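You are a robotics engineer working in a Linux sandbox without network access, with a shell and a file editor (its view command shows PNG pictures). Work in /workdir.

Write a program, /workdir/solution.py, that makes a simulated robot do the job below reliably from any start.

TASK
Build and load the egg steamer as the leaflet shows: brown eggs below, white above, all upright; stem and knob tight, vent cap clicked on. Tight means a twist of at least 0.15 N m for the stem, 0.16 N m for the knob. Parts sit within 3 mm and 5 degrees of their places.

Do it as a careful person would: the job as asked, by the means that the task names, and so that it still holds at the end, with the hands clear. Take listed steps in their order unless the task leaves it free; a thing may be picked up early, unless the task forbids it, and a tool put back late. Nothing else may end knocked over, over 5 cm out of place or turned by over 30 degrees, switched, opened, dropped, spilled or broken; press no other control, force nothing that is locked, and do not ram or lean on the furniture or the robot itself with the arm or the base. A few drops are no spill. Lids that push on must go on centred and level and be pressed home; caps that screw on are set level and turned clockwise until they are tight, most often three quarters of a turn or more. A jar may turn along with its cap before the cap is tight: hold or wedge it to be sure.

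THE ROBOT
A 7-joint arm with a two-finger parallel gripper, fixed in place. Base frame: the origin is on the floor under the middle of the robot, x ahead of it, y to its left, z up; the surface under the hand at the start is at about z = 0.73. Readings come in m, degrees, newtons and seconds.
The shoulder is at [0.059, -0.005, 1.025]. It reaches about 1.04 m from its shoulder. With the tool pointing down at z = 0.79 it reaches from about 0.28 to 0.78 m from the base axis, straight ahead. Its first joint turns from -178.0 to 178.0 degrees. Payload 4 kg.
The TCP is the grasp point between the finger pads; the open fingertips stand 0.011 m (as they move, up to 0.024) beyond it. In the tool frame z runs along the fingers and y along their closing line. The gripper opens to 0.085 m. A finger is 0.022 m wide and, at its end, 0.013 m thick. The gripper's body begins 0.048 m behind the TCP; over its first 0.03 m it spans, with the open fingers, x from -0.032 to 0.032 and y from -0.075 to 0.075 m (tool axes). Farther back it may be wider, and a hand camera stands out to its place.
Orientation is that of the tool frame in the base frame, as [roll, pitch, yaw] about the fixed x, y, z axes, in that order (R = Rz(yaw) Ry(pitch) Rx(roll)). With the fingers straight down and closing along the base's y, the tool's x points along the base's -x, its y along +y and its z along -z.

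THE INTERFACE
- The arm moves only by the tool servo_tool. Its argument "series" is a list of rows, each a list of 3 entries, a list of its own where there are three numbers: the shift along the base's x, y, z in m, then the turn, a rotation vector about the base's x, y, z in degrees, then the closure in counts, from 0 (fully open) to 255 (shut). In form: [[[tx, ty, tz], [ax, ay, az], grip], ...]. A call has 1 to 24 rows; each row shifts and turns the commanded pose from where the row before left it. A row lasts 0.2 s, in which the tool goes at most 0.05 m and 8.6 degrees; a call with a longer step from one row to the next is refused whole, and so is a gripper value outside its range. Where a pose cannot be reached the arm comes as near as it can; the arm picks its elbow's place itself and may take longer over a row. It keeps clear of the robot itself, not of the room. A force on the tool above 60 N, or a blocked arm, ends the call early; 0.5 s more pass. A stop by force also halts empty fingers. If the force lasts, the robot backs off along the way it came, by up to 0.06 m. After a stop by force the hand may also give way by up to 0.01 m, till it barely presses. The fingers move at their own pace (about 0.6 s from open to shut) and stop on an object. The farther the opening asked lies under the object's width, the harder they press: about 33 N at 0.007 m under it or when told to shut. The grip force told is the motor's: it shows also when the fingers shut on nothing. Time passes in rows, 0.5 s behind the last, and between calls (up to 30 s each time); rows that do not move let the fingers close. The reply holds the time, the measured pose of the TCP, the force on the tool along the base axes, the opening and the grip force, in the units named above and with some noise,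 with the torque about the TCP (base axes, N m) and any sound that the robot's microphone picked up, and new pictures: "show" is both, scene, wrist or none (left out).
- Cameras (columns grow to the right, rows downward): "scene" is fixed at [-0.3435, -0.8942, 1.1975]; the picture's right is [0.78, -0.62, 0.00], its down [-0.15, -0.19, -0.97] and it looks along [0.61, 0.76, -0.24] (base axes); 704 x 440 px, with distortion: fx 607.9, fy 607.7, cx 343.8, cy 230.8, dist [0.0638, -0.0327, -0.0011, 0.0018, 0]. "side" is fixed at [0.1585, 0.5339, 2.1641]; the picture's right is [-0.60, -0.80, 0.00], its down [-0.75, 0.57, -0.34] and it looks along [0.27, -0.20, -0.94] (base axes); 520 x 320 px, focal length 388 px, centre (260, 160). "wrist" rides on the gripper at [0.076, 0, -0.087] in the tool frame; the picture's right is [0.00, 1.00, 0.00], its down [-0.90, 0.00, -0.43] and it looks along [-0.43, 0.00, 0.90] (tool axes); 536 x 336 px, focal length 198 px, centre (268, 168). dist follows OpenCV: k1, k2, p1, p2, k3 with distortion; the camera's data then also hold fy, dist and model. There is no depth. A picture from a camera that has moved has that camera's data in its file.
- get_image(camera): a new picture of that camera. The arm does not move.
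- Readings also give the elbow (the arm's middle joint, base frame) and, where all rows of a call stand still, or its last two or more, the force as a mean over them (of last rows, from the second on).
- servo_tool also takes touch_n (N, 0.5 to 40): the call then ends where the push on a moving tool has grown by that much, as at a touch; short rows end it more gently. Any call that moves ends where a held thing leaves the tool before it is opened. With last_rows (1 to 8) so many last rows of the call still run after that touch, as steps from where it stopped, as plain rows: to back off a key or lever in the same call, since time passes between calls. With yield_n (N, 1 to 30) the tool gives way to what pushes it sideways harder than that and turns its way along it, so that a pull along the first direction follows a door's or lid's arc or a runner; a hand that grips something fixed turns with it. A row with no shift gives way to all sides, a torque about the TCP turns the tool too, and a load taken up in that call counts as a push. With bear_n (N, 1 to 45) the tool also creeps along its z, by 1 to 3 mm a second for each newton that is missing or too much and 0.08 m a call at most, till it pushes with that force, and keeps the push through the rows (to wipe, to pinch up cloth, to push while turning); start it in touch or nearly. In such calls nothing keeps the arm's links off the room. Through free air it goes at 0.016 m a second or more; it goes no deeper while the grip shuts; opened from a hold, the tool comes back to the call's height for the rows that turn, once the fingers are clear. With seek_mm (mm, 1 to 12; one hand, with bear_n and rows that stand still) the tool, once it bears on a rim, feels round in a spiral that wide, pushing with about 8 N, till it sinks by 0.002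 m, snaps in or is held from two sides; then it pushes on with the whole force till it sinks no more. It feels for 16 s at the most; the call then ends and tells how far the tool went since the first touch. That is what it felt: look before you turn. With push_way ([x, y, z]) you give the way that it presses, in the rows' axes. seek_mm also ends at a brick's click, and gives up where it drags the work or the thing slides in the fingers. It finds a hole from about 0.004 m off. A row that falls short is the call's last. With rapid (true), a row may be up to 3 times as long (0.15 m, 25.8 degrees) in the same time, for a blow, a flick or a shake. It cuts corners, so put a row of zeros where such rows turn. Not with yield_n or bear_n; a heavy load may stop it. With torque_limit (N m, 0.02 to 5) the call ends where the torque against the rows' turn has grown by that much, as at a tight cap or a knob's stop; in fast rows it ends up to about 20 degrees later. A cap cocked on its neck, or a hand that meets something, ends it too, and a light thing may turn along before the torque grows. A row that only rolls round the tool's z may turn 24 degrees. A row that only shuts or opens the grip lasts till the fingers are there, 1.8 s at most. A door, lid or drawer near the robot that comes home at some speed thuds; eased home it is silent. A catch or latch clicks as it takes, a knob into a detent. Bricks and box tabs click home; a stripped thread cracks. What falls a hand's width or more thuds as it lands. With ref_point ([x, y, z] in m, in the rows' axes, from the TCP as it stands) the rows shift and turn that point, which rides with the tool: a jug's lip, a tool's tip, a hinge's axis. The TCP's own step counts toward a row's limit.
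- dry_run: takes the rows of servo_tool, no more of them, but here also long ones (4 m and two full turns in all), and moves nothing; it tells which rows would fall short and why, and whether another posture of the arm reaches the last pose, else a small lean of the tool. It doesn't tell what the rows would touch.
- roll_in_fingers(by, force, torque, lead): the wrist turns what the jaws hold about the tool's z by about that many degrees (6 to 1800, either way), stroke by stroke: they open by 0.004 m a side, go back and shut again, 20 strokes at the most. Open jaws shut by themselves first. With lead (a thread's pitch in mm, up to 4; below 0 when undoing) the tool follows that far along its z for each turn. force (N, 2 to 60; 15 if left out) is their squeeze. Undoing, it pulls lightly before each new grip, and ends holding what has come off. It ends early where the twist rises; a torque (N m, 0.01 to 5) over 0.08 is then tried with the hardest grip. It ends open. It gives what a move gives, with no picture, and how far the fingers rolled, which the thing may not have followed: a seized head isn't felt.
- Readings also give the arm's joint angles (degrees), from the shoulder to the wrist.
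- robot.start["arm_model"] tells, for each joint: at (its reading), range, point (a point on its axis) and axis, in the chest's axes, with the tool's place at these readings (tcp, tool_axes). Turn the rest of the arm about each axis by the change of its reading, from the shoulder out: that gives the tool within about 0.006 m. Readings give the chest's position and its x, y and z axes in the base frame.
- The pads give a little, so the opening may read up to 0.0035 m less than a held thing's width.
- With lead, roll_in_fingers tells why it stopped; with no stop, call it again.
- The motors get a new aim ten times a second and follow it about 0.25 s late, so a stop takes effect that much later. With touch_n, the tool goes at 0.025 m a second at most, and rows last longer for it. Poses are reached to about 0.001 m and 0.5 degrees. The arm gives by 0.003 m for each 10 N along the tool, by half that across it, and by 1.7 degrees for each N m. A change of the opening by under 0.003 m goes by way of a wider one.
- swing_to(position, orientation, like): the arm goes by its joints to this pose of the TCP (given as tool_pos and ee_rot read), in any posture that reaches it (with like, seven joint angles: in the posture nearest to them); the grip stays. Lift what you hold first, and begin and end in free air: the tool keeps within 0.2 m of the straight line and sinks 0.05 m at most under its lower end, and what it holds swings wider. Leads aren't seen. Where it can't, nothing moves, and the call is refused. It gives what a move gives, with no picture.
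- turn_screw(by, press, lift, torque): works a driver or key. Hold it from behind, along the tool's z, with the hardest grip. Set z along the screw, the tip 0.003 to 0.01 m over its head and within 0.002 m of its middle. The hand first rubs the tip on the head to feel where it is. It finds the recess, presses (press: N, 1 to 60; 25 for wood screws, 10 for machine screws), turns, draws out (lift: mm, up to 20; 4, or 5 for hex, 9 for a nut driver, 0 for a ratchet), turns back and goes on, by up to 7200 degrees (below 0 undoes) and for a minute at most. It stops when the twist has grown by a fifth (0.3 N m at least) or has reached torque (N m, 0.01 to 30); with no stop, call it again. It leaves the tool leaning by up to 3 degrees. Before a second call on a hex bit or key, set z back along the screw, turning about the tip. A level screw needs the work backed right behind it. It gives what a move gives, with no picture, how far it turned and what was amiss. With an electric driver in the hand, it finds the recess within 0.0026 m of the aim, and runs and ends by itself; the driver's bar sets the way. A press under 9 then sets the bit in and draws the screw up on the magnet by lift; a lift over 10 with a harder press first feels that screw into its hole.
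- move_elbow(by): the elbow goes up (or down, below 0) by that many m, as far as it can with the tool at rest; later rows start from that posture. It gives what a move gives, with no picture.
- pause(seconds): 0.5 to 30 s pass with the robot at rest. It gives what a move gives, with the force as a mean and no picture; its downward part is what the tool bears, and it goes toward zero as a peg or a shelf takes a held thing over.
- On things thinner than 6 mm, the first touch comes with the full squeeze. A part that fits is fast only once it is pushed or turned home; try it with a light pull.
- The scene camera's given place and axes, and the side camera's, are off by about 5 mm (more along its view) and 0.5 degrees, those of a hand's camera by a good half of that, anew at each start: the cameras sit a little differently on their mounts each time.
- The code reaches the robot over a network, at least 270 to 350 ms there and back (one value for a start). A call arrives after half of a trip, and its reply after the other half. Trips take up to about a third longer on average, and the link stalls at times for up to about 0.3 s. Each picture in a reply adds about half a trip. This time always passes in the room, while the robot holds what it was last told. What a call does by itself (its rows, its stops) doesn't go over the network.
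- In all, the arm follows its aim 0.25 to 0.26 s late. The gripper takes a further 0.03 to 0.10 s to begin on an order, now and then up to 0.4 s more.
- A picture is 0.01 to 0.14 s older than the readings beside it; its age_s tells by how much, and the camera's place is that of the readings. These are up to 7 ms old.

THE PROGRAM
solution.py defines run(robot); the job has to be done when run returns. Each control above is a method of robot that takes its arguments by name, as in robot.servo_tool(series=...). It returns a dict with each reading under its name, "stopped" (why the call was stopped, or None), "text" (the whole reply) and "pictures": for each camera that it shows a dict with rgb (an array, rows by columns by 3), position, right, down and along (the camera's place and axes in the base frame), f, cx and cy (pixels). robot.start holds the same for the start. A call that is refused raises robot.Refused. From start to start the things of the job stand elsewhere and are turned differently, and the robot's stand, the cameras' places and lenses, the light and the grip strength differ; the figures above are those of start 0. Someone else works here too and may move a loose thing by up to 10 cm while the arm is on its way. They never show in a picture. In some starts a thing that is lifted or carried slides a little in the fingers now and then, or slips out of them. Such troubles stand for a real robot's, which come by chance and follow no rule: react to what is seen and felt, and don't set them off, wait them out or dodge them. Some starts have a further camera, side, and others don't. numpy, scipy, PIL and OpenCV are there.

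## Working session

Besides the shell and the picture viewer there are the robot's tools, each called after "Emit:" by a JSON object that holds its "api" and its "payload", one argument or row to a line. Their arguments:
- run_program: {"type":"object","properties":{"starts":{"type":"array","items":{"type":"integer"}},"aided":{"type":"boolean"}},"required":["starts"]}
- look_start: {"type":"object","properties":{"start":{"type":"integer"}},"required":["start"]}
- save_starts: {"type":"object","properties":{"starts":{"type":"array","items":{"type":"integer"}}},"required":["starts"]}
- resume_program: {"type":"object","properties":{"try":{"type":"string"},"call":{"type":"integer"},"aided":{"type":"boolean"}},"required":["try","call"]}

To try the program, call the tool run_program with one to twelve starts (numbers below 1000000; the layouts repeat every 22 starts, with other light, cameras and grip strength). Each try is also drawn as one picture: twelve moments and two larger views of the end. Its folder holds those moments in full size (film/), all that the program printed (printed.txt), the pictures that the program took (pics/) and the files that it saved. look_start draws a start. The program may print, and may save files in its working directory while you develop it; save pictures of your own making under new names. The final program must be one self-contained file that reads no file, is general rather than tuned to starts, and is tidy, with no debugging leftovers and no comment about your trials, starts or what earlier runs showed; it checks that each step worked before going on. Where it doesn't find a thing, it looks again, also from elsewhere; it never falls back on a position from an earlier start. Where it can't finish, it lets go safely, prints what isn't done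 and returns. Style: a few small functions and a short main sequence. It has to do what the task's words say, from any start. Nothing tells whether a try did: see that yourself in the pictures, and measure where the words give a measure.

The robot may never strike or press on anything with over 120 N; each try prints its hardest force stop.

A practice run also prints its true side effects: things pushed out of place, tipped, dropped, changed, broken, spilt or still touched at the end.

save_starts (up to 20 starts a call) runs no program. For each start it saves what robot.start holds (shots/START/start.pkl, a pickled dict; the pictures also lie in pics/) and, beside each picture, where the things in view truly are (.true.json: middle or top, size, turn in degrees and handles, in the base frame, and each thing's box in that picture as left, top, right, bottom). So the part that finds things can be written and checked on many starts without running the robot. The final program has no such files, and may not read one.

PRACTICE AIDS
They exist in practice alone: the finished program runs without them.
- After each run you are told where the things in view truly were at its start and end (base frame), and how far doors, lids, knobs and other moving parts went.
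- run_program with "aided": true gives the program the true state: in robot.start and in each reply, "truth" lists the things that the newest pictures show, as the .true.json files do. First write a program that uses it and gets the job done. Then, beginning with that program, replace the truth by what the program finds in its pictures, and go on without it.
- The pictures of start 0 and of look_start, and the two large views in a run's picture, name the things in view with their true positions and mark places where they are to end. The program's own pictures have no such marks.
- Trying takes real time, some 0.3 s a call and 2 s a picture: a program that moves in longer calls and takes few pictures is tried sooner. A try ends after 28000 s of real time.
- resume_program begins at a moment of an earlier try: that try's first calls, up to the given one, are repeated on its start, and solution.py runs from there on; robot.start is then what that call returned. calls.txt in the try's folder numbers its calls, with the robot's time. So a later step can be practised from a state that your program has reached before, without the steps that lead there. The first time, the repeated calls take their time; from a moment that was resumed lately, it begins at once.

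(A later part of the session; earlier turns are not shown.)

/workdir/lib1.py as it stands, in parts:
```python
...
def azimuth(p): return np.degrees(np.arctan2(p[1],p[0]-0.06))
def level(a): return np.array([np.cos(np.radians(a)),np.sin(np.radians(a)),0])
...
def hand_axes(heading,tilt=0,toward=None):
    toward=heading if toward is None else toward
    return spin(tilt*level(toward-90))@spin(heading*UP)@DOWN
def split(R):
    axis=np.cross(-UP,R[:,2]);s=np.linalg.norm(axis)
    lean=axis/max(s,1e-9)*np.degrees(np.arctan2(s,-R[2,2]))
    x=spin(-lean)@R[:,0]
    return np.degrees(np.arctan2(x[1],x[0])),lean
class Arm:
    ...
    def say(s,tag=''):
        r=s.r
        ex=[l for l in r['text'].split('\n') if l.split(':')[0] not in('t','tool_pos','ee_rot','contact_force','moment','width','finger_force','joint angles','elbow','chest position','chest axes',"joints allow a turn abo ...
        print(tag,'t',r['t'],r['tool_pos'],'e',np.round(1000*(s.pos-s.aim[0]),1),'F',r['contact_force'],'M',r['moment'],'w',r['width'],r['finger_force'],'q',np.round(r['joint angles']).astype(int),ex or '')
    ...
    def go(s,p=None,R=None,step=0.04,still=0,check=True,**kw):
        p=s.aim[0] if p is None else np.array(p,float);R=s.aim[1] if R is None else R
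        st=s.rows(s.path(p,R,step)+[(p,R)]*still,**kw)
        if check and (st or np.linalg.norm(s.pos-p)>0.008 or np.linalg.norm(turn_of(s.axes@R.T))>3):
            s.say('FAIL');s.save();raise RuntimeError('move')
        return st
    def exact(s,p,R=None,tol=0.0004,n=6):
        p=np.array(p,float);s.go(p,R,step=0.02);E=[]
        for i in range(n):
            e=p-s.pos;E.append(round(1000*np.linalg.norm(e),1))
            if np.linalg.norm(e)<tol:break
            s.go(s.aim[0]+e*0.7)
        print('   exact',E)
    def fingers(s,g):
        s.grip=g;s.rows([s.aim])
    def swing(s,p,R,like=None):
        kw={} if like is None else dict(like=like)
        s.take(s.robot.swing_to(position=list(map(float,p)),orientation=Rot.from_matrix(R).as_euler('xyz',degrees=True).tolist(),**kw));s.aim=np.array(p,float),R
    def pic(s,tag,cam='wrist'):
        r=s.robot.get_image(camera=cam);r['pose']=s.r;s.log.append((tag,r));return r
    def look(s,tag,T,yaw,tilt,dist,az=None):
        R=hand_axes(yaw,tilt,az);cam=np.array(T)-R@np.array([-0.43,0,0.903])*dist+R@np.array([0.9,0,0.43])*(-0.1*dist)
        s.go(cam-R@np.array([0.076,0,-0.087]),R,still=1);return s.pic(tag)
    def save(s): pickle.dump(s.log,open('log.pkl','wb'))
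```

Emit:
{"api": "resume_program", "payload": {
  "try": "010_start18",
  "call": 52,
  "aided": true
}}

```text
start 18: the program ran to its end; ended at 137 s after 27 calls; force stops 0; side effects: none; picture: runs/011_start18/film.png
truly, at the start (base frame, m): steamer pan middle [0.488, 0.13, 0.757], turned -90.0 degrees; egg rack middle [0.711, 0.463, 0.741], turned -90.0 degrees; egg rack middle [0.663, 0.265, 0.741], turned -90.0 degrees; large egg middle [0.586, 0.56, 0.758], turned -96.0 degrees; large egg middle [0.483, 0.577, 0.758], turned -20.0 degrees; large egg middle [0.362, 0.478, 0.758], turned -172.0 degrees; large egg middle [0.365, 0.296, 0.758], turned 15.0 degrees; large egg middle [0.398, 0.58, 0.758], turned 105.0 degrees; large egg middle [0.498, 0.435, 0.765], turned -88.0 degrees; large egg middle [0.5, 0.372, 0.765], turned -88.0 degrees; large egg middle [0.503, 0.309, 0.765], turned -88.0 degrees; steamer dome middle [0.608, -0.118, 0.81], turned -89.0 degrees; stem middle [0.361, 0.102, 0.769], turned 94.0 degrees; knob middle [0.562, -0.249, 0.74], turned -10.0 degrees; vent cap middle [0.472, -0.142, 0.737], turned -37.0 degrees; leaflet middle [0.891, 0.071, 0.863], turned -90.0 degrees
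truly, at the end (base frame, m): steamer pan middle [0.488, 0.13, 0.757], turned -90.0 degrees; egg rack middle [0.711, 0.463, 0.741], turned -90.0 degrees; egg rack middle [0.663, 0.265, 0.741], turned -90.0 degrees; large egg middle [0.586, 0.56, 0.758], turned -96.0 degrees; large egg middle [0.483, 0.577, 0.758], turned -20.0 degrees; large egg middle [0.362, 0.478, 0.758], turned -172.0 degrees; large egg middle [0.365, 0.296, 0.758], turned 15.0 degrees; large egg middle [0.398, 0.58, 0.758], turned 105.0 degrees; large egg middle [0.498, 0.435, 0.765], turned -88.0 degrees; large egg middle [0.5, 0.373, 0.765], turned -88.0 degrees; large egg middle [0.503, 0.31, 0.765], turned -88.0 degrees; steamer dome middle [0.488, 0.13, 0.832], turned -89.0 degrees; stem middle [0.361, 0.102, 0.769], turned 94.0 degrees; knob middle [0.562, -0.249, 0.74], turned -10.0 degrees; vent cap middle [0.488, 0.13, 0.912], turned -36.0 degrees; egg holder middle [0.467, 0.403, 0.74], turned -88.0 degrees
 t 94.5 [0.4869, 0.1296, 0.9711] e [0. 0. 0.] F [0.4, -0.9, -0.1] M [-0.02, -0.02, 0.0] w 0.0503 0.0 q [ 12  23  -7  92   3  65 -20] ['mean force: [0.19, 0.06, -0.05]']
   exact [np.float64(0.6)]
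touch t 100.2 [0.4886, 0.129, 0.9433] e [0. 0. 0.] F [-1.1, 0.4, 0.4] M [-0.03, -0.01, 0.08] w 0.0001 25.9 q [ 12  25  -7  95   3  61 -19] ["stopped in row 7: the force on the tool changed by as much as was asked; the commanded pose now lies on the row's line, as far along as the tool got"]
8 t 102.1 [0.4891, 0.1294, 0.9432] e [ 0.5  0.4 -0.1] F [-2.8, -0.9, 7.9] M [-0.01, 0.02, 0.0] w 0.0001 22.7 q [ 12  25  -7  95   3  61 -20] ['mean force: [-1.94, -0.81, 7.32]']
14 t 103.9 [0.4891, 0.1294, 0.9432] e [ 0.5  0.4 -0.1] F [-4.3, -0.9, 12.3] M [-0.01, 0.08, 0.04] w 0.0001 23.2 q [ 12  25  -7  95   3  61 -20] ['mean force: [-3.51, -1.07, 13.15]']
20 t 105.8 [0.4891, 0.1294, 0.9431] e [ 0.5  0.4 -0.2] F [-5.3, -2.2, 20.0] M [-0.04, 0.15, -0.02] w 0.0001 23.0 q [ 12  25  -7  95   3  60 -20] ['mean force: [-4.83, -1.94, 19.3]']
28 t 107.6 [0.4891, 0.1294, 0.9431] e [ 0.5  0.4 -0.2] F [-6.4, -2.7, 27.5] M [-0.07, 0.23, 0.02] w 0.0001 23.3 q [ 12  25  -7  95   3  60 -20] ['mean force: [-6.46, -2.55, 26.73]']
38 t 109.5 [0.4892, 0.1294, 0.943] e [ 0.6  0.4 -0.3] F [-9.4, -2.9, 36.9] M [-0.08, 0.36, 0.0] w 0.0001 22.9 q [ 12  25  -7  95   3  60 -20] ['mean force: [-8.86, -3.22, 36.35]']
    [([0.488, 0.13, 0.832], 0), ([0.488, 0.13, 0.912], 0)]
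   exact [np.float64(2.1), np.float64(0.4)]
0.041 0.0426 4.5 0, 1.0, 0.0], [0.0, 0.0, 1.0]]
0.039 0.0426 14.2 .0, 0.0], [-0.0001, 0.0, 1.0]]
0.0 0.0426 31.5 .0, 0.0], [-0.0001, 0.0, 1.0]]
up t 127.1 [0.4992, 0.3732, 0.8127] e [-0.8  1.2 -2.3] F [0.3, 0.0, 0.0] M [-0.02, 0.02, 0.02] w 0.0426 31.6 q [ 32  50 -15  75  14  56  -5] ['mean force: [-0.08, -0.3, -0.49]']
    [([0.5, 0.374, 0.805], 1)]
down t 133.6 [0.4997, 0.3719, 0.7725] e [0. 0. 0.] F [0.0, -0.1, 0.4] M [-0.01, 0.0, 0.0] w 0.0426 30.9 q [ 33  54 -14  77  14  52  -6] ["stopped in row 24: the force on the tool changed by as much as was asked; the commanded pose now lies on the row's line, as far along as the tool got"]
    [([0.5, 0.373, 0.765], 1)]
```

```bash
cd /workdir
cat lib1.py > solution.py; cat >> solution.py <<'E'
def tr(r,*names): print('   ',[(t['centre'],t['tilt']) for t in r['truth'] if t['name'] in names and (t['name']!='large egg' or abs(t['centre'][0]-0.5)+abs(t['centre'][1]-0.372)<0.04)])
def cnt(w): return int(np.clip((0.0853-w)/0.000334,0,255))
def pull(a):
    a.fingers(cnt(0.045));a.go([0.4885,0.1295,0.95]);a.exact([0.4885,0.1295,0.932],n=2);a.fingers(cnt(0.026));a.say('grip')
    a.go(a.aim[0]+[0,0,0.004],step=0.001,still=4);a.say('pull');tr(a.pic('touch'),'steamer dome','vent cap')
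    a.go(a.aim[0]-[0,0,0.004],step=0.001,still=1);a.fingers(cnt(0.045));a.go([0.4885,0.1295,0.96]);tr(a.pic('touch'),'steamer dome','vent cap')
def run(robot):
    robot.start=robot.pause(seconds=0.5);a=Arm(robot);a.say()
    pull(a)
    a.grip=255;a.go([0.4885,0.129,0.96]);a.exact([0.4885,0.129,0.947],n=1)
    for i in range(14):
        a.go(a.aim[0]-[0,0,0.0007],still=2,check=False);print(a.pos[2],a.r['contact_force'][2],a.r['text'].split('\n')[13:])
    a.go([0.4885,0.129,0.96]);tr(a.pic('touch'),'steamer dome','vent cap')
    pull(a)
    a.save()
E
```

```text
(no output)
```

Emit:
{"api": "resume_program", "payload": {
  "try": "010_start18",
  "call": 52,
  "aided": true
}}

```text
start 18: the program ran to its end; ended at 150 s after 44 calls; force stops 0; side effects: none; picture: runs/012_start18/film.png
truly, at the start (base frame, m): steamer pan middle [0.488, 0.13, 0.757], turned -90.0 degrees; egg rack middle [0.711, 0.463, 0.741], turned -90.0 degrees; egg rack middle [0.663, 0.265, 0.741], turned -90.0 degrees; large egg middle [0.586, 0.56, 0.758], turned -96.0 degrees; large egg middle [0.483, 0.577, 0.758], turned -20.0 degrees; large egg middle [0.362, 0.478, 0.758], turned -172.0 degrees; large egg middle [0.365, 0.296, 0.758], turned 15.0 degrees; large egg middle [0.398, 0.58, 0.758], turned 105.0 degrees; large egg middle [0.498, 0.435, 0.765], turned -88.0 degrees; large egg middle [0.5, 0.372, 0.765], turned -88.0 degrees; large egg middle [0.503, 0.309, 0.765], turned -88.0 degrees; steamer dome middle [0.608, -0.118, 0.81], turned -89.0 degrees; stem middle [0.361, 0.102, 0.769], turned 94.0 degrees; knob middle [0.562, -0.249, 0.74], turned -10.0 degrees; vent cap middle [0.472, -0.142, 0.737], turned -37.0 degrees; leaflet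 middle [0.891, 0.071, 0.863], turned -90.0 degrees
truly, at the end (base frame, m): steamer pan middle [0.488, 0.13, 0.757], turned -90.0 degrees; egg rack middle [0.711, 0.463, 0.741], turned -90.0 degrees; egg rack middle [0.663, 0.265, 0.741], turned -90.0 degrees; large egg middle [0.586, 0.56, 0.758], turned -96.0 degrees; large egg middle [0.483, 0.577, 0.758], turned -20.0 degrees; large egg middle [0.362, 0.478, 0.758], turned -172.0 degrees; large egg middle [0.365, 0.296, 0.758], turned 15.0 degrees; large egg middle [0.398, 0.58, 0.758], turned 105.0 degrees; large egg middle [0.498, 0.435, 0.765], turned -88.0 degrees; large egg middle [0.5, 0.372, 0.765], turned -88.0 degrees; large egg middle [0.503, 0.309, 0.765], turned -88.0 degrees; steamer dome middle [0.487, 0.13, 0.832], turned -90.0 degrees; stem middle [0.361, 0.102, 0.769], turned 94.0 degrees; knob middle [0.562, -0.249, 0.74], turned -10.0 degrees; vent cap middle [0.487, 0.13, 0.912], turned -36.0 degrees; egg holder middle [0.467, 0.402, 0.74], turned -88.0 degrees
 t 94.5 [0.4869, 0.1296, 0.9711] e [0. 0. 0.] F [0.4, -0.9, -0.1] M [-0.02, -0.02, 0.0] w 0.0503 0.0 q [ 12  23  -7  92   3  65 -20] ['mean force: [0.19, 0.06, -0.05]']
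   exact [np.float64(1.4), np.float64(1.5)]
grip t 101.1 [0.4889, 0.1304, 0.9321] e [ 0.7 -0.2  1.4] F [0.7, -0.6, 1.1] M [0.05, -0.02, -0.02] w 0.0298 13.6 q [ 12  26  -7  96   4  59 -20] ['mean force: [0.03, -0.12, 0.18]']
pull t 103.8 [0.4888, 0.1306, 0.9352] e [ 0.6 -0.   0.5] F [0.2, -0.3, -0.4] M [0.0, -0.02, 0.02] w 0.0298 14.1 q [ 12  25  -7  96   4  59 -20] ['mean force: [-0.12, -0.29, -0.03]', 'heard: pop']
    [([0.487, 0.13, 0.832], 0), ([0.488, 0.131, 0.915], 0)]
    [([0.487, 0.13, 0.832], 0), ([0.488, 0.131, 0.913], 0)]
   exact [np.float64(0.7)]
0.9474 0.5 []
0.9461 -0.6 []
0.9451 -1.0 []
0.9452 0.4 []
0.9445 1.3 []
0.9445 1.8 []
0.9445 3.1 []
0.9443 4.2 []
0.9442 6.0 []
0.9442 8.4 []
0.9441 10.2 []
0.9433 8.8 ['heard: snap']
0.9433 8.4 []
0.9433 9.1 []
    [([0.488, 0.13, 0.832], 0), ([0.488, 0.13, 0.912], 0)]
   exact [np.float64(2.0), np.float64(0.8)]
grip t 141.8 [0.489, 0.129, 0.9316] e [ 0.9 -0.4  1.3] F [-0.6, 0.8, -0.4] M [-0.01, 0.0, -0.01] w 0.0301 12.9 q [ 12  26  -7  96   4  59 -20] ['mean force: [0.01, 0.46, 0.43]']
pull t 144.4 [0.4891, 0.1291, 0.9339] e [ 1.  -0.3 -0.4] F [-0.6, -0.3, -3.7] M [0.0, -0.02, -0.02] w 0.0301 12.8 q [ 12  26  -7  96   4  59 -20] ['mean force: [0.11, 0.15, -1.94]']
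    [([0.487, 0.129, 0.834], 0), ([0.487, 0.129, 0.914], 0)]
    [([0.487, 0.13, 0.832], 0), ([0.487, 0.13, 0.912], 0)]
```

```bash
cd /workdir
cat lib1.py > solution.py; cat >> solution.py <<'E'
def polar(r,az,z): return r*level(az)+[0.06,0,z]
def run(robot):
    a=Arm(robot);T0=time.time();print(T0)
    a.go([a.pos[0],a.pos[1],max(a.pos[2],1.06)])
    a.swing(polar(0.38,60,1.15),hand_axes(60,20),[60,10,0,95,0,55,0])
    for az in (60,20,-20,-60):
        a.go(polar(0.38,az,1.15),hand_axes(az,20),step=0.045);a.pic('wide')
    T={}
    for t,r in a.log:
        for x in r['truth']:
            if 'centre' in x:T[x['name'],tuple(x['centre'])]=x
    pan=[np.array(k[1]) for k in T if k[0]=='steamer pan'][0];c=azimuth(pan)
    for r,d,tilt in [(0.38,-40,0),(0.38,-5,0),(0.38,35,0),(0.6,38,25),(0.62,15,25),(0.58,-10,25),(0.55,-38,25)]:
        a.go(polar(r,c+d,1.05),hand_axes(c+d,tilt),step=0.045);a.pic('survey')
    rack=min([np.array(k[1]) for k in T if k[0]=='egg rack'],key=lambda p:np.hypot(*p[:2]));c=azimuth(rack)
    a.go(polar(0.55,c,1.05),hand_axes(c,15))
    for h,tilt in [(80,20),(0,40),(-80,20)]:
        a.look('cal',rack,c+h,tilt,0.24,c);a.say()
    a.save();print(time.time()-T0)
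E
```

```text
(no output)
```

Emit:
{"api": "run_program", "payload": {
  "starts": [0,1,5,6,7,14],
  "aided": true
}}

```text
start 0: the program ran to its end; ended at 57 s after 31 calls; force stops 0; side effects: none; picture: runs/013_start0/film.png
truly, at the start (base frame, m): steamer pan middle [0.513, 0.086, 0.757], turned -91.0 degrees; egg rack middle [0.704, 0.484, 0.741], turned 83.0 degrees; egg rack middle [0.723, 0.237, 0.741], turned -92.0 degrees; large egg middle [0.471, 0.464, 0.765], turned -90.0 degrees; large egg middle [0.471, 0.401, 0.765], turned -90.0 degrees; large egg middle [0.471, 0.338, 0.765], turned -90.0 degrees; large egg middle [0.471, 0.275, 0.765], turned -90.0 degrees; large egg middle [0.493, 0.522, 0.758], turned -179.0 degrees; large egg middle [0.535, 0.401, 0.765], turned -90.0 degrees; large egg middle [0.409, 0.496, 0.758], turned 82.0 degrees; large egg middle [0.535, 0.275, 0.765], turned -90.0 degrees; steamer dome middle [0.693, -0.197, 0.81], turned -113.0 degrees; stem middle [0.446, -0.108, 0.769], turned -54.0 degrees; knob middle [0.652, 0.037, 0.74], turned -69.0 degrees; vent cap middle [0.527, -0.177, 0.737], turned 175.0 degrees; egg holder middle [0.503, 0.37, 0.74], turned -90.0 degrees
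truly, at the end (base frame, m): steamer pan middle [0.513, 0.086, 0.757], turned -91.0 degrees; egg rack middle [0.704, 0.484, 0.741], turned 83.0 degrees; egg rack middle [0.723, 0.237, 0.741], turned -92.0 degrees; large egg middle [0.471, 0.464, 0.765], turned -90.0 degrees; large egg middle [0.471, 0.401, 0.765], turned -90.0 degrees; large egg middle [0.471, 0.338, 0.765], turned -90.0 degrees; large egg middle [0.471, 0.275, 0.765], turned -90.0 degrees; large egg middle [0.493, 0.522, 0.758], turned -179.0 degrees; large egg middle [0.535, 0.401, 0.765], turned -90.0 degrees; large egg middle [0.409, 0.496, 0.758], turned 82.0 degrees; large egg middle [0.535, 0.275, 0.765], turned -90.0 degrees; steamer dome middle [0.693, -0.197, 0.81], turned -113.0 degrees; stem middle [0.446, -0.108, 0.769], turned -54.0 degrees; knob middle [0.652, 0.037, 0.74], turned -69.0 degrees; vent cap middle [0.527, -0.177, 0.737], turned 175.0 degrees; egg holder middle [0.503, 0.37, 0.74], turned -90.0 degrees
1797843694.883617
 t 48.7 [0.6768, 0.2277, 0.8699] e [-0.1  1.3 -3. ] F [-0.2, 0.4, 0.2] M [0.03, 0.0, -0.02] w 0.0854 0.1 q [21 43  1 80 -1 37 80] 
 t 52.6 [0.6414, 0.2096, 0.8494] e [-0.9  1.5 -2.5] F [0.4, 0.6, -0.4] M [-0.02, 0.01, -0.01] w 0.0854 0.1 q [ 12  39 -11 111 -32 -11  35] 
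 t 56.6 [0.6801, 0.2177, 0.8726] e [-0.5  1.7 -0.3] F [0.1, 0.9, 1.0] M [-0.02, 0.0, -0.03] w 0.0854 0.0 q [ 44  49  46  81 -49  48 -46] 
61.57776236534119

start 1: the program ran to its end; ended at 60 s after 31 calls; force stops 0; side effects: none; picture: runs/013_start1/film.png
truly, at the start (base frame, m): steamer pan middle [0.563, 0.116, 0.757], turned -94.0 degrees; egg rack middle [0.816, 0.478, 0.741], turned -30.0 degrees; egg rack middle [0.786, 0.233, 0.741], turned -92.0 degrees; large egg middle [0.471, 0.588, 0.758], turned -90.0 degrees; large egg middle [0.46, 0.45, 0.758], turned -179.0 degrees; large egg middle [0.548, 0.385, 0.765], turned -96.0 degrees; large egg middle [0.541, 0.322, 0.765], turned -96.0 degrees; large egg middle [0.539, 0.606, 0.758], turned 113.0 degrees; large egg middle [0.641, 0.582, 0.758], turned 0.0 degrees; large egg middle [0.611, 0.378, 0.765], turned -96.0 degrees; large egg middle [0.444, 0.53, 0.751], turned 79.0 degrees; steamer dome middle [0.71, -0.146, 0.81], turned -7.0 degrees; stem middle [0.738, 0.008, 0.769], turned -150.0 degrees; knob middle [0.524, -0.058, 0.74], turned -152.0 degrees; vent cap middle [0.555, -0.133, 0.737], turned -52.0 degrees
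truly, at the end (base frame, m): steamer pan middle [0.563, 0.116, 0.757], turned -94.0 degrees; egg rack middle [0.816, 0.478, 0.741], turned -30.0 degrees; egg rack middle [0.786, 0.233, 0.741], turned -92.0 degrees; large egg middle [0.471, 0.588, 0.758], turned -90.0 degrees; large egg middle [0.46, 0.45, 0.758], turned -179.0 degrees; large egg middle [0.548, 0.385, 0.765], turned -96.0 degrees; large egg middle [0.541, 0.322, 0.765], turned -96.0 degrees; large egg middle [0.539, 0.606, 0.758], turned 113.0 degrees; large egg middle [0.641, 0.582, 0.758], turned 0.0 degrees; large egg middle [0.611, 0.378, 0.765], turned -96.0 degrees; large egg middle [0.444, 0.53, 0.751], turned 79.0 degrees; steamer dome middle [0.71, -0.146, 0.81], turned -7.0 degrees; stem middle [0.738, 0.008, 0.769], turned -150.0 degrees; knob middle [0.524, -0.058, 0.74], turned -152.0 degrees; vent cap middle [0.555, -0.133, 0.737], turned -52.0 degrees; leaflet middle [0.985, 0.085, 0.863], turned -90.0 degrees
1797843715.0920544
 t 51.5 [0.7397, 0.2242, 0.8726] e [ 0.1  0.3 -0.3] F [0.0, 0.4, 0.3] M [0.0, 0.01, -0.02] w 0.0851 0.2 q [19 50  2 64 -2 45 81] 
 t 55.6 [0.7042, 0.2065, 0.8512] e [-0.2 -0.3 -0.7] F [-0.5, -0.2, 0.8] M [-0.05, 0.01, 0.02] w 0.0851 0.1 q [ 16  42  -2 100 -33  -3  34] 
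 t 59.7 [0.7432, 0.2136, 0.8725] e [ 0.3  0.2 -0.4] F [0.1, -0.6, 0.2] M [-0.01, 0.02, 0.0] w 0.0851 0.0 q [ 37  56  45  65 -47  55 -53] 
60.81051230430603

start 5: the program ran to its end; ended at 55 s after 31 calls; force stops 0; side effects: none; picture: runs/013_start5/film.png
truly, at the start (base frame, m): steamer pan middle [0.431, 0.089, 0.757], turned -91.0 degrees; egg rack middle [0.622, 0.424, 0.741], turned 68.0 degrees; egg rack middle [0.652, 0.203, 0.741], turned -91.0 degrees; large egg middle [0.386, 0.456, 0.765], turned -87.0 degrees; large egg middle [0.39, 0.393, 0.765], turned -87.0 degrees; large egg middle [0.393, 0.33, 0.765], turned -87.0 degrees; large egg middle [0.31, 0.302, 0.758], turned -137.0 degrees; large egg middle [0.45, 0.459, 0.765], turned -87.0 degrees; large egg middle [0.453, 0.396, 0.765], turned -87.0 degrees; large egg middle [0.449, 0.53, 0.758], turned -2.0 degrees; large egg middle [0.46, 0.27, 0.765], turned -87.0 degrees; steamer dome middle [0.583, -0.168, 0.81], turned 90.0 degrees; stem middle [0.367, -0.258, 0.769], turned 80.0 degrees; knob middle [0.372, -0.14, 0.74], turned -3.0 degrees; vent cap middle [0.504, -0.296, 0.737], turned 31.0 degrees; egg holder middle [0.423, 0.363, 0.74], turned -87.0 degrees
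truly, at the end (base frame, m): steamer pan middle [0.431, 0.089, 0.757], turned -91.0 degrees; egg rack middle [0.622, 0.424, 0.741], turned 68.0 degrees; egg rack middle [0.652, 0.203, 0.741], turned -91.0 degrees; large egg middle [0.386, 0.456, 0.765], turned -87.0 degrees; large egg middle [0.39, 0.393, 0.765], turned -87.0 degrees; large egg middle [0.393, 0.33, 0.765], turned -87.0 degrees; large egg middle [0.31, 0.302, 0.758], turned -137.0 degrees; large egg middle [0.45, 0.459, 0.765], turned -87.0 degrees; large egg middle [0.453, 0.396, 0.765], turned -87.0 degrees; large egg middle [0.449, 0.53, 0.758], turned -2.0 degrees; large egg middle [0.46, 0.27, 0.765], turned -87.0 degrees; steamer dome middle [0.583, -0.168, 0.81], turned 90.0 degrees; stem middle [0.367, -0.258, 0.769], turned 80.0 degrees; knob middle [0.372, -0.14, 0.74], turned -3.0 degrees; vent cap middle [0.504, -0.296, 0.737], turned 31.0 degrees; leaflet middle [0.859, 0.145, 0.863], turned -91.0 degrees
1797843694.6419368
 t 46.8 [0.6055, 0.1943, 0.8734] e [-0.3  1.3  0.5] F [0.5, -0.2, 0.0] M [-0.01, -0.01, 0.0] w 0.0851 0.0 q [20 34  1 97  0 29 80] 
 t 50.7 [0.5711, 0.1743, 0.8506] e [ 0.2 -0.9 -1.3] F [-0.4, 0.4, 0.3] M [0.01, 0.02, 0.01] w 0.0851 0.1 q [  2  35 -22 125 -30 -22  35] 
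 t 54.6 [0.6089, 0.1812, 0.8712] e [-0.4 -1.3 -1.7] F [0.4, -0.2, 0.4] M [0.01, 0.04, 0.02] w 0.0851 0.1 q [ 46  41  46  98 -50  40 -38] 
58.81875562667847

start 6: the program ran to its end; ended at 60 s after 31 calls; force stops 0; side effects: none; picture: runs/013_start6/film.png
truly, at the start (base frame, m): steamer pan middle [0.474, 0.112, 0.757], turned -84.0 degrees; egg rack middle [0.684, 0.508, 0.741], turned -91.0 degrees; egg rack middle [0.686, 0.221, 0.741], turned -91.0 degrees; large egg middle [0.47, 0.582, 0.758], turned 103.0 degrees; large egg middle [0.622, 0.367, 0.758], turned -127.0 degrees; large egg middle [0.421, 0.389, 0.765], turned -90.0 degrees; large egg middle [0.362, 0.308, 0.758], turned 33.0 degrees; large egg middle [0.549, 0.554, 0.758], turned -14.0 degrees; large egg middle [0.354, 0.534, 0.758], turned 145.0 degrees; large egg middle [0.485, 0.389, 0.765], turned -90.0 degrees; large egg middle [0.485, 0.326, 0.765], turned -90.0 degrees; steamer dome middle [0.688, -0.153, 0.81], turned 82.0 degrees; stem middle [0.408, -0.057, 0.769], turned 44.0 degrees; knob middle [0.381, -0.175, 0.74], turned 96.0 degrees; vent cap middle [0.455, -0.183, 0.737], turned 129.0 degrees; egg holder middle [0.453, 0.42, 0.74], turned -90.0 degrees
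truly, at the end (base frame, m): steamer pan middle [0.474, 0.112, 0.757], turned -84.0 degrees; egg rack middle [0.684, 0.508, 0.741], turned -91.0 degrees; egg rack middle [0.686, 0.221, 0.741], turned -91.0 degrees; large egg middle [0.47, 0.582, 0.758], turned 103.0 degrees; large egg middle [0.622, 0.367, 0.758], turned -127.0 degrees; large egg middle [0.421, 0.389, 0.765], turned -90.0 degrees; large egg middle [0.362, 0.308, 0.758], turned 33.0 degrees; large egg middle [0.549, 0.554, 0.758], turned -14.0 degrees; large egg middle [0.354, 0.534, 0.758], turned 145.0 degrees; large egg middle [0.485, 0.389, 0.765], turned -90.0 degrees; large egg middle [0.485, 0.326, 0.765], turned -90.0 degrees; steamer dome middle [0.688, -0.153, 0.81], turned 82.0 degrees; stem middle [0.408, -0.057, 0.769], turned 44.0 degrees; knob middle [0.381, -0.175, 0.74], turned 96.0 degrees; vent cap middle [0.455, -0.183, 0.737], turned 129.0 degrees; leaflet middle [0.886, 0.204, 0.863], turned -91.0 degrees
1797843695.1498275
 t 51.2 [0.6398, 0.2106, 0.8728] e [-0.1  0.  -0.1] F [0.5, -0.2, -0.7] M [0.01, 0.01, 0.02] w 0.0852 0.1 q [20 38  0 89  0 33 80] 
 t 55.4 [0.6061, 0.193, 0.8519] e [0.9 0.5 0. ] F [-0.2, 0.1, 0.2] M [0.0, 0.01, -0.02] w 0.0852 0.1 q [  8  36 -16 118 -31 -16  35] 
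 t 59.6 [0.6438, 0.2002, 0.872] e [ 0.3  0.  -0.9] F [-0.4, 0.2, -0.7] M [-0.03, 0.0, 0.01] w 0.0852 0.0 q [ 45  45  46  90 -49  44 -42] 
62.74638557434082

start 7: the program ran to its end; ended at 57 s after 31 calls; force stops 0; side effects: none; picture: runs/013_start7/film.png
truly, at the start (base frame, m): steamer pan middle [0.459, 0.107, 0.757], turned -93.0 degrees; egg rack middle [0.776, 0.486, 0.741], turned -83.0 degrees; egg rack middle [0.663, 0.265, 0.741], turned -90.0 degrees; large egg middle [0.421, 0.514, 0.765], turned -90.0 degrees; large egg middle [0.421, 0.451, 0.765], turned -90.0 degrees; large egg middle [0.361, 0.494, 0.758], turned -172.0 degrees; large egg middle [0.421, 0.325, 0.765], turned -90.0 degrees; large egg middle [0.597, 0.463, 0.751], turned -79.0 degrees; large egg middle [0.434, 0.591, 0.758], turned 156.0 degrees; large egg middle [0.609, 0.555, 0.758], turned -148.0 degrees; large egg middle [0.485, 0.325, 0.765], turned -90.0 degrees; steamer dome middle [0.615, -0.151, 0.81], turned -163.0 degrees; stem middle [0.617, 0.108, 0.769], turned -34.0 degrees; knob middle [0.449, -0.16, 0.74], turned -9.0 degrees; vent cap middle [0.398, -0.068, 0.737], turned -163.0 degrees
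truly, at the end (base frame, m): steamer pan middle [0.459, 0.107, 0.757], turned -93.0 degrees; egg rack middle [0.776, 0.486, 0.741], turned -83.0 degrees; egg rack middle [0.663, 0.265, 0.741], turned -90.0 degrees; large egg middle [0.421, 0.514, 0.765], turned -90.0 degrees; large egg middle [0.421, 0.451, 0.765], turned -90.0 degrees; large egg middle [0.361, 0.494, 0.758], turned -172.0 degrees; large egg middle [0.421, 0.325, 0.765], turned -90.0 degrees; large egg middle [0.597, 0.463, 0.751], turned -79.0 degrees; large egg middle [0.434, 0.591, 0.758], turned 156.0 degrees; large egg middle [0.609, 0.555, 0.758], turned -148.0 degrees; large egg middle [0.485, 0.325, 0.765], turned -90.0 degrees; steamer dome middle [0.615, -0.151, 0.81], turned -163.0 degrees; stem middle [0.617, 0.108, 0.769], turned -34.0 degrees; knob middle [0.449, -0.16, 0.74], turned -9.0 degrees; vent cap middle [0.398, -0.068, 0.737], turned -163.0 degrees; leaflet middle [0.881, 0.158, 0.863], turned -96.0 degrees
1797843695.352617
 t 48.8 [0.6176, 0.2511, 0.872] e [-0.2 -0.  -0.9] F [0.2, 0.0, -0.3] M [0.0, 0.0, 0.0] w 0.085 0.1 q [24 38 -1 90  1 32 79] 
 t 52.7 [0.5834, 0.2304, 0.8515] e [-1.1 -0.1 -0.4] F [0.1, 0.8, -0.5] M [0.01, 0.02, 0.0] w 0.085 0.1 q [ 12  36 -16 120 -29 -17  33] 
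 t 56.7 [0.6207, 0.2419, 0.8715] e [-1.5  0.9 -1.4] F [-0.5, -0.5, 0.1] M [0.0, -0.02, 0.01] w 0.085 0.1 q [ 50  44  46  92 -49  43 -42] 
61.50425910949707

start 14: the program ran to its end; ended at 57 s after 31 calls; force stops 0; side effects: none; picture: runs/013_start14/film.png
truly, at the start (base frame, m): steamer pan middle [0.294, -0.311, 0.757], turned -139.0 degrees; egg rack middle [0.766, -0.275, 0.741], turned 69.0 degrees; egg rack middle [0.515, -0.352, 0.741], turned -135.0 degrees; large egg middle [0.601, -0.136, 0.758], turned 30.0 degrees; large egg middle [0.542, 0.069, 0.758], turned -102.0 degrees; large egg middle [0.422, -0.092, 0.765], turned -132.0 degrees; large egg middle [0.401, -0.469, 0.758], turned 7.0 degrees; large egg middle [0.554, -0.042, 0.765], turned -132.0 degrees; large egg middle [0.511, -0.088, 0.765], turned -132.0 degrees; large egg middle [0.662, -0.045, 0.758], turned 143.0 degrees; large egg middle [0.469, -0.135, 0.765], turned 37.0 degrees; steamer dome middle [0.236, -0.627, 0.81], turned -148.0 degrees; stem middle [-0.01, -0.557, 0.769], turned -115.0 degrees; knob middle [0.108, -0.48, 0.74], turned -70.0 degrees; vent cap middle [-0.008, -0.488, 0.737], turned -93.0 degrees; egg holder middle [0.466, -0.09, 0.74], turned -132.0 degrees
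truly, at the end (base frame, m): steamer pan middle [0.294, -0.311, 0.757], turned -139.0 degrees; egg rack middle [0.766, -0.275, 0.741], turned 69.0 degrees; egg rack middle [0.515, -0.352, 0.741], turned -135.0 degrees; large egg middle [0.601, -0.136, 0.758], turned 30.0 degrees; large egg middle [0.542, 0.069, 0.758], turned -102.0 degrees; large egg middle [0.422, -0.092, 0.765], turned -132.0 degrees; large egg middle [0.401, -0.469, 0.758], turned 7.0 degrees; large egg middle [0.554, -0.042, 0.765], turned -132.0 degrees; large egg middle [0.511, -0.088, 0.765], turned -132.0 degrees; large egg middle [0.662, -0.045, 0.758], turned 143.0 degrees; large egg middle [0.469, -0.135, 0.765], turned 37.0 degrees; steamer dome middle [0.236, -0.627, 0.81], turned -148.0 degrees; stem middle [-0.01, -0.557, 0.769], turned -115.0 degrees; knob middle [0.108, -0.48, 0.74], turned -70.0 degrees; vent cap middle [-0.008, -0.488, 0.737], turned -93.0 degrees; egg holder middle [0.466, -0.09, 0.74], turned -132.0 degrees
1797843716.0808682
 t 48.6 [0.4802, -0.3191, 0.8738] e [-1.  -0.2  0.9] F [-0.1, 0.4, -0.3] M [0.01, 0.0, 0.0] w 0.0854 0.1 q [-22  30  21 108 -26  26 103] 
 t 52.7 [0.4469, -0.3001, 0.8508] e [-0.3 -0.6 -1.1] F [-0.6, -0.2, 0.6] M [-0.02, 0.01, -0.01] w 0.0854 0.0 q [-68  37 -42 134 -40 -34  48] 
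 t 56.6 [0.4749, -0.3279, 0.8722] e [ 0.4 -0.3 -0.7] F [-0.1, 0.4, 0.0] M [0.03, 0.01, -0.02] w 0.0854 0.1 q [ -68   38  -45  106 -128  -35   56] 
59.126479625701904
```

```bash
cd /workdir; for d in runs/01[3-8]*; do echo $d; head -1 $d/printed.txt; tail -1 $d/printed.txt; done
```

```text
runs/013_start0
1797843694.883617
61.57776236534119
runs/013_start1
1797843715.0920544
60.81051230430603
runs/013_start14
1797843716.0808682
59.126479625701904
runs/013_start5
1797843694.6419368
58.81875562667847
runs/013_start6
1797843695.1498275
62.74638557434082
runs/013_start7
1797843695.352617
61.50425910949707
```

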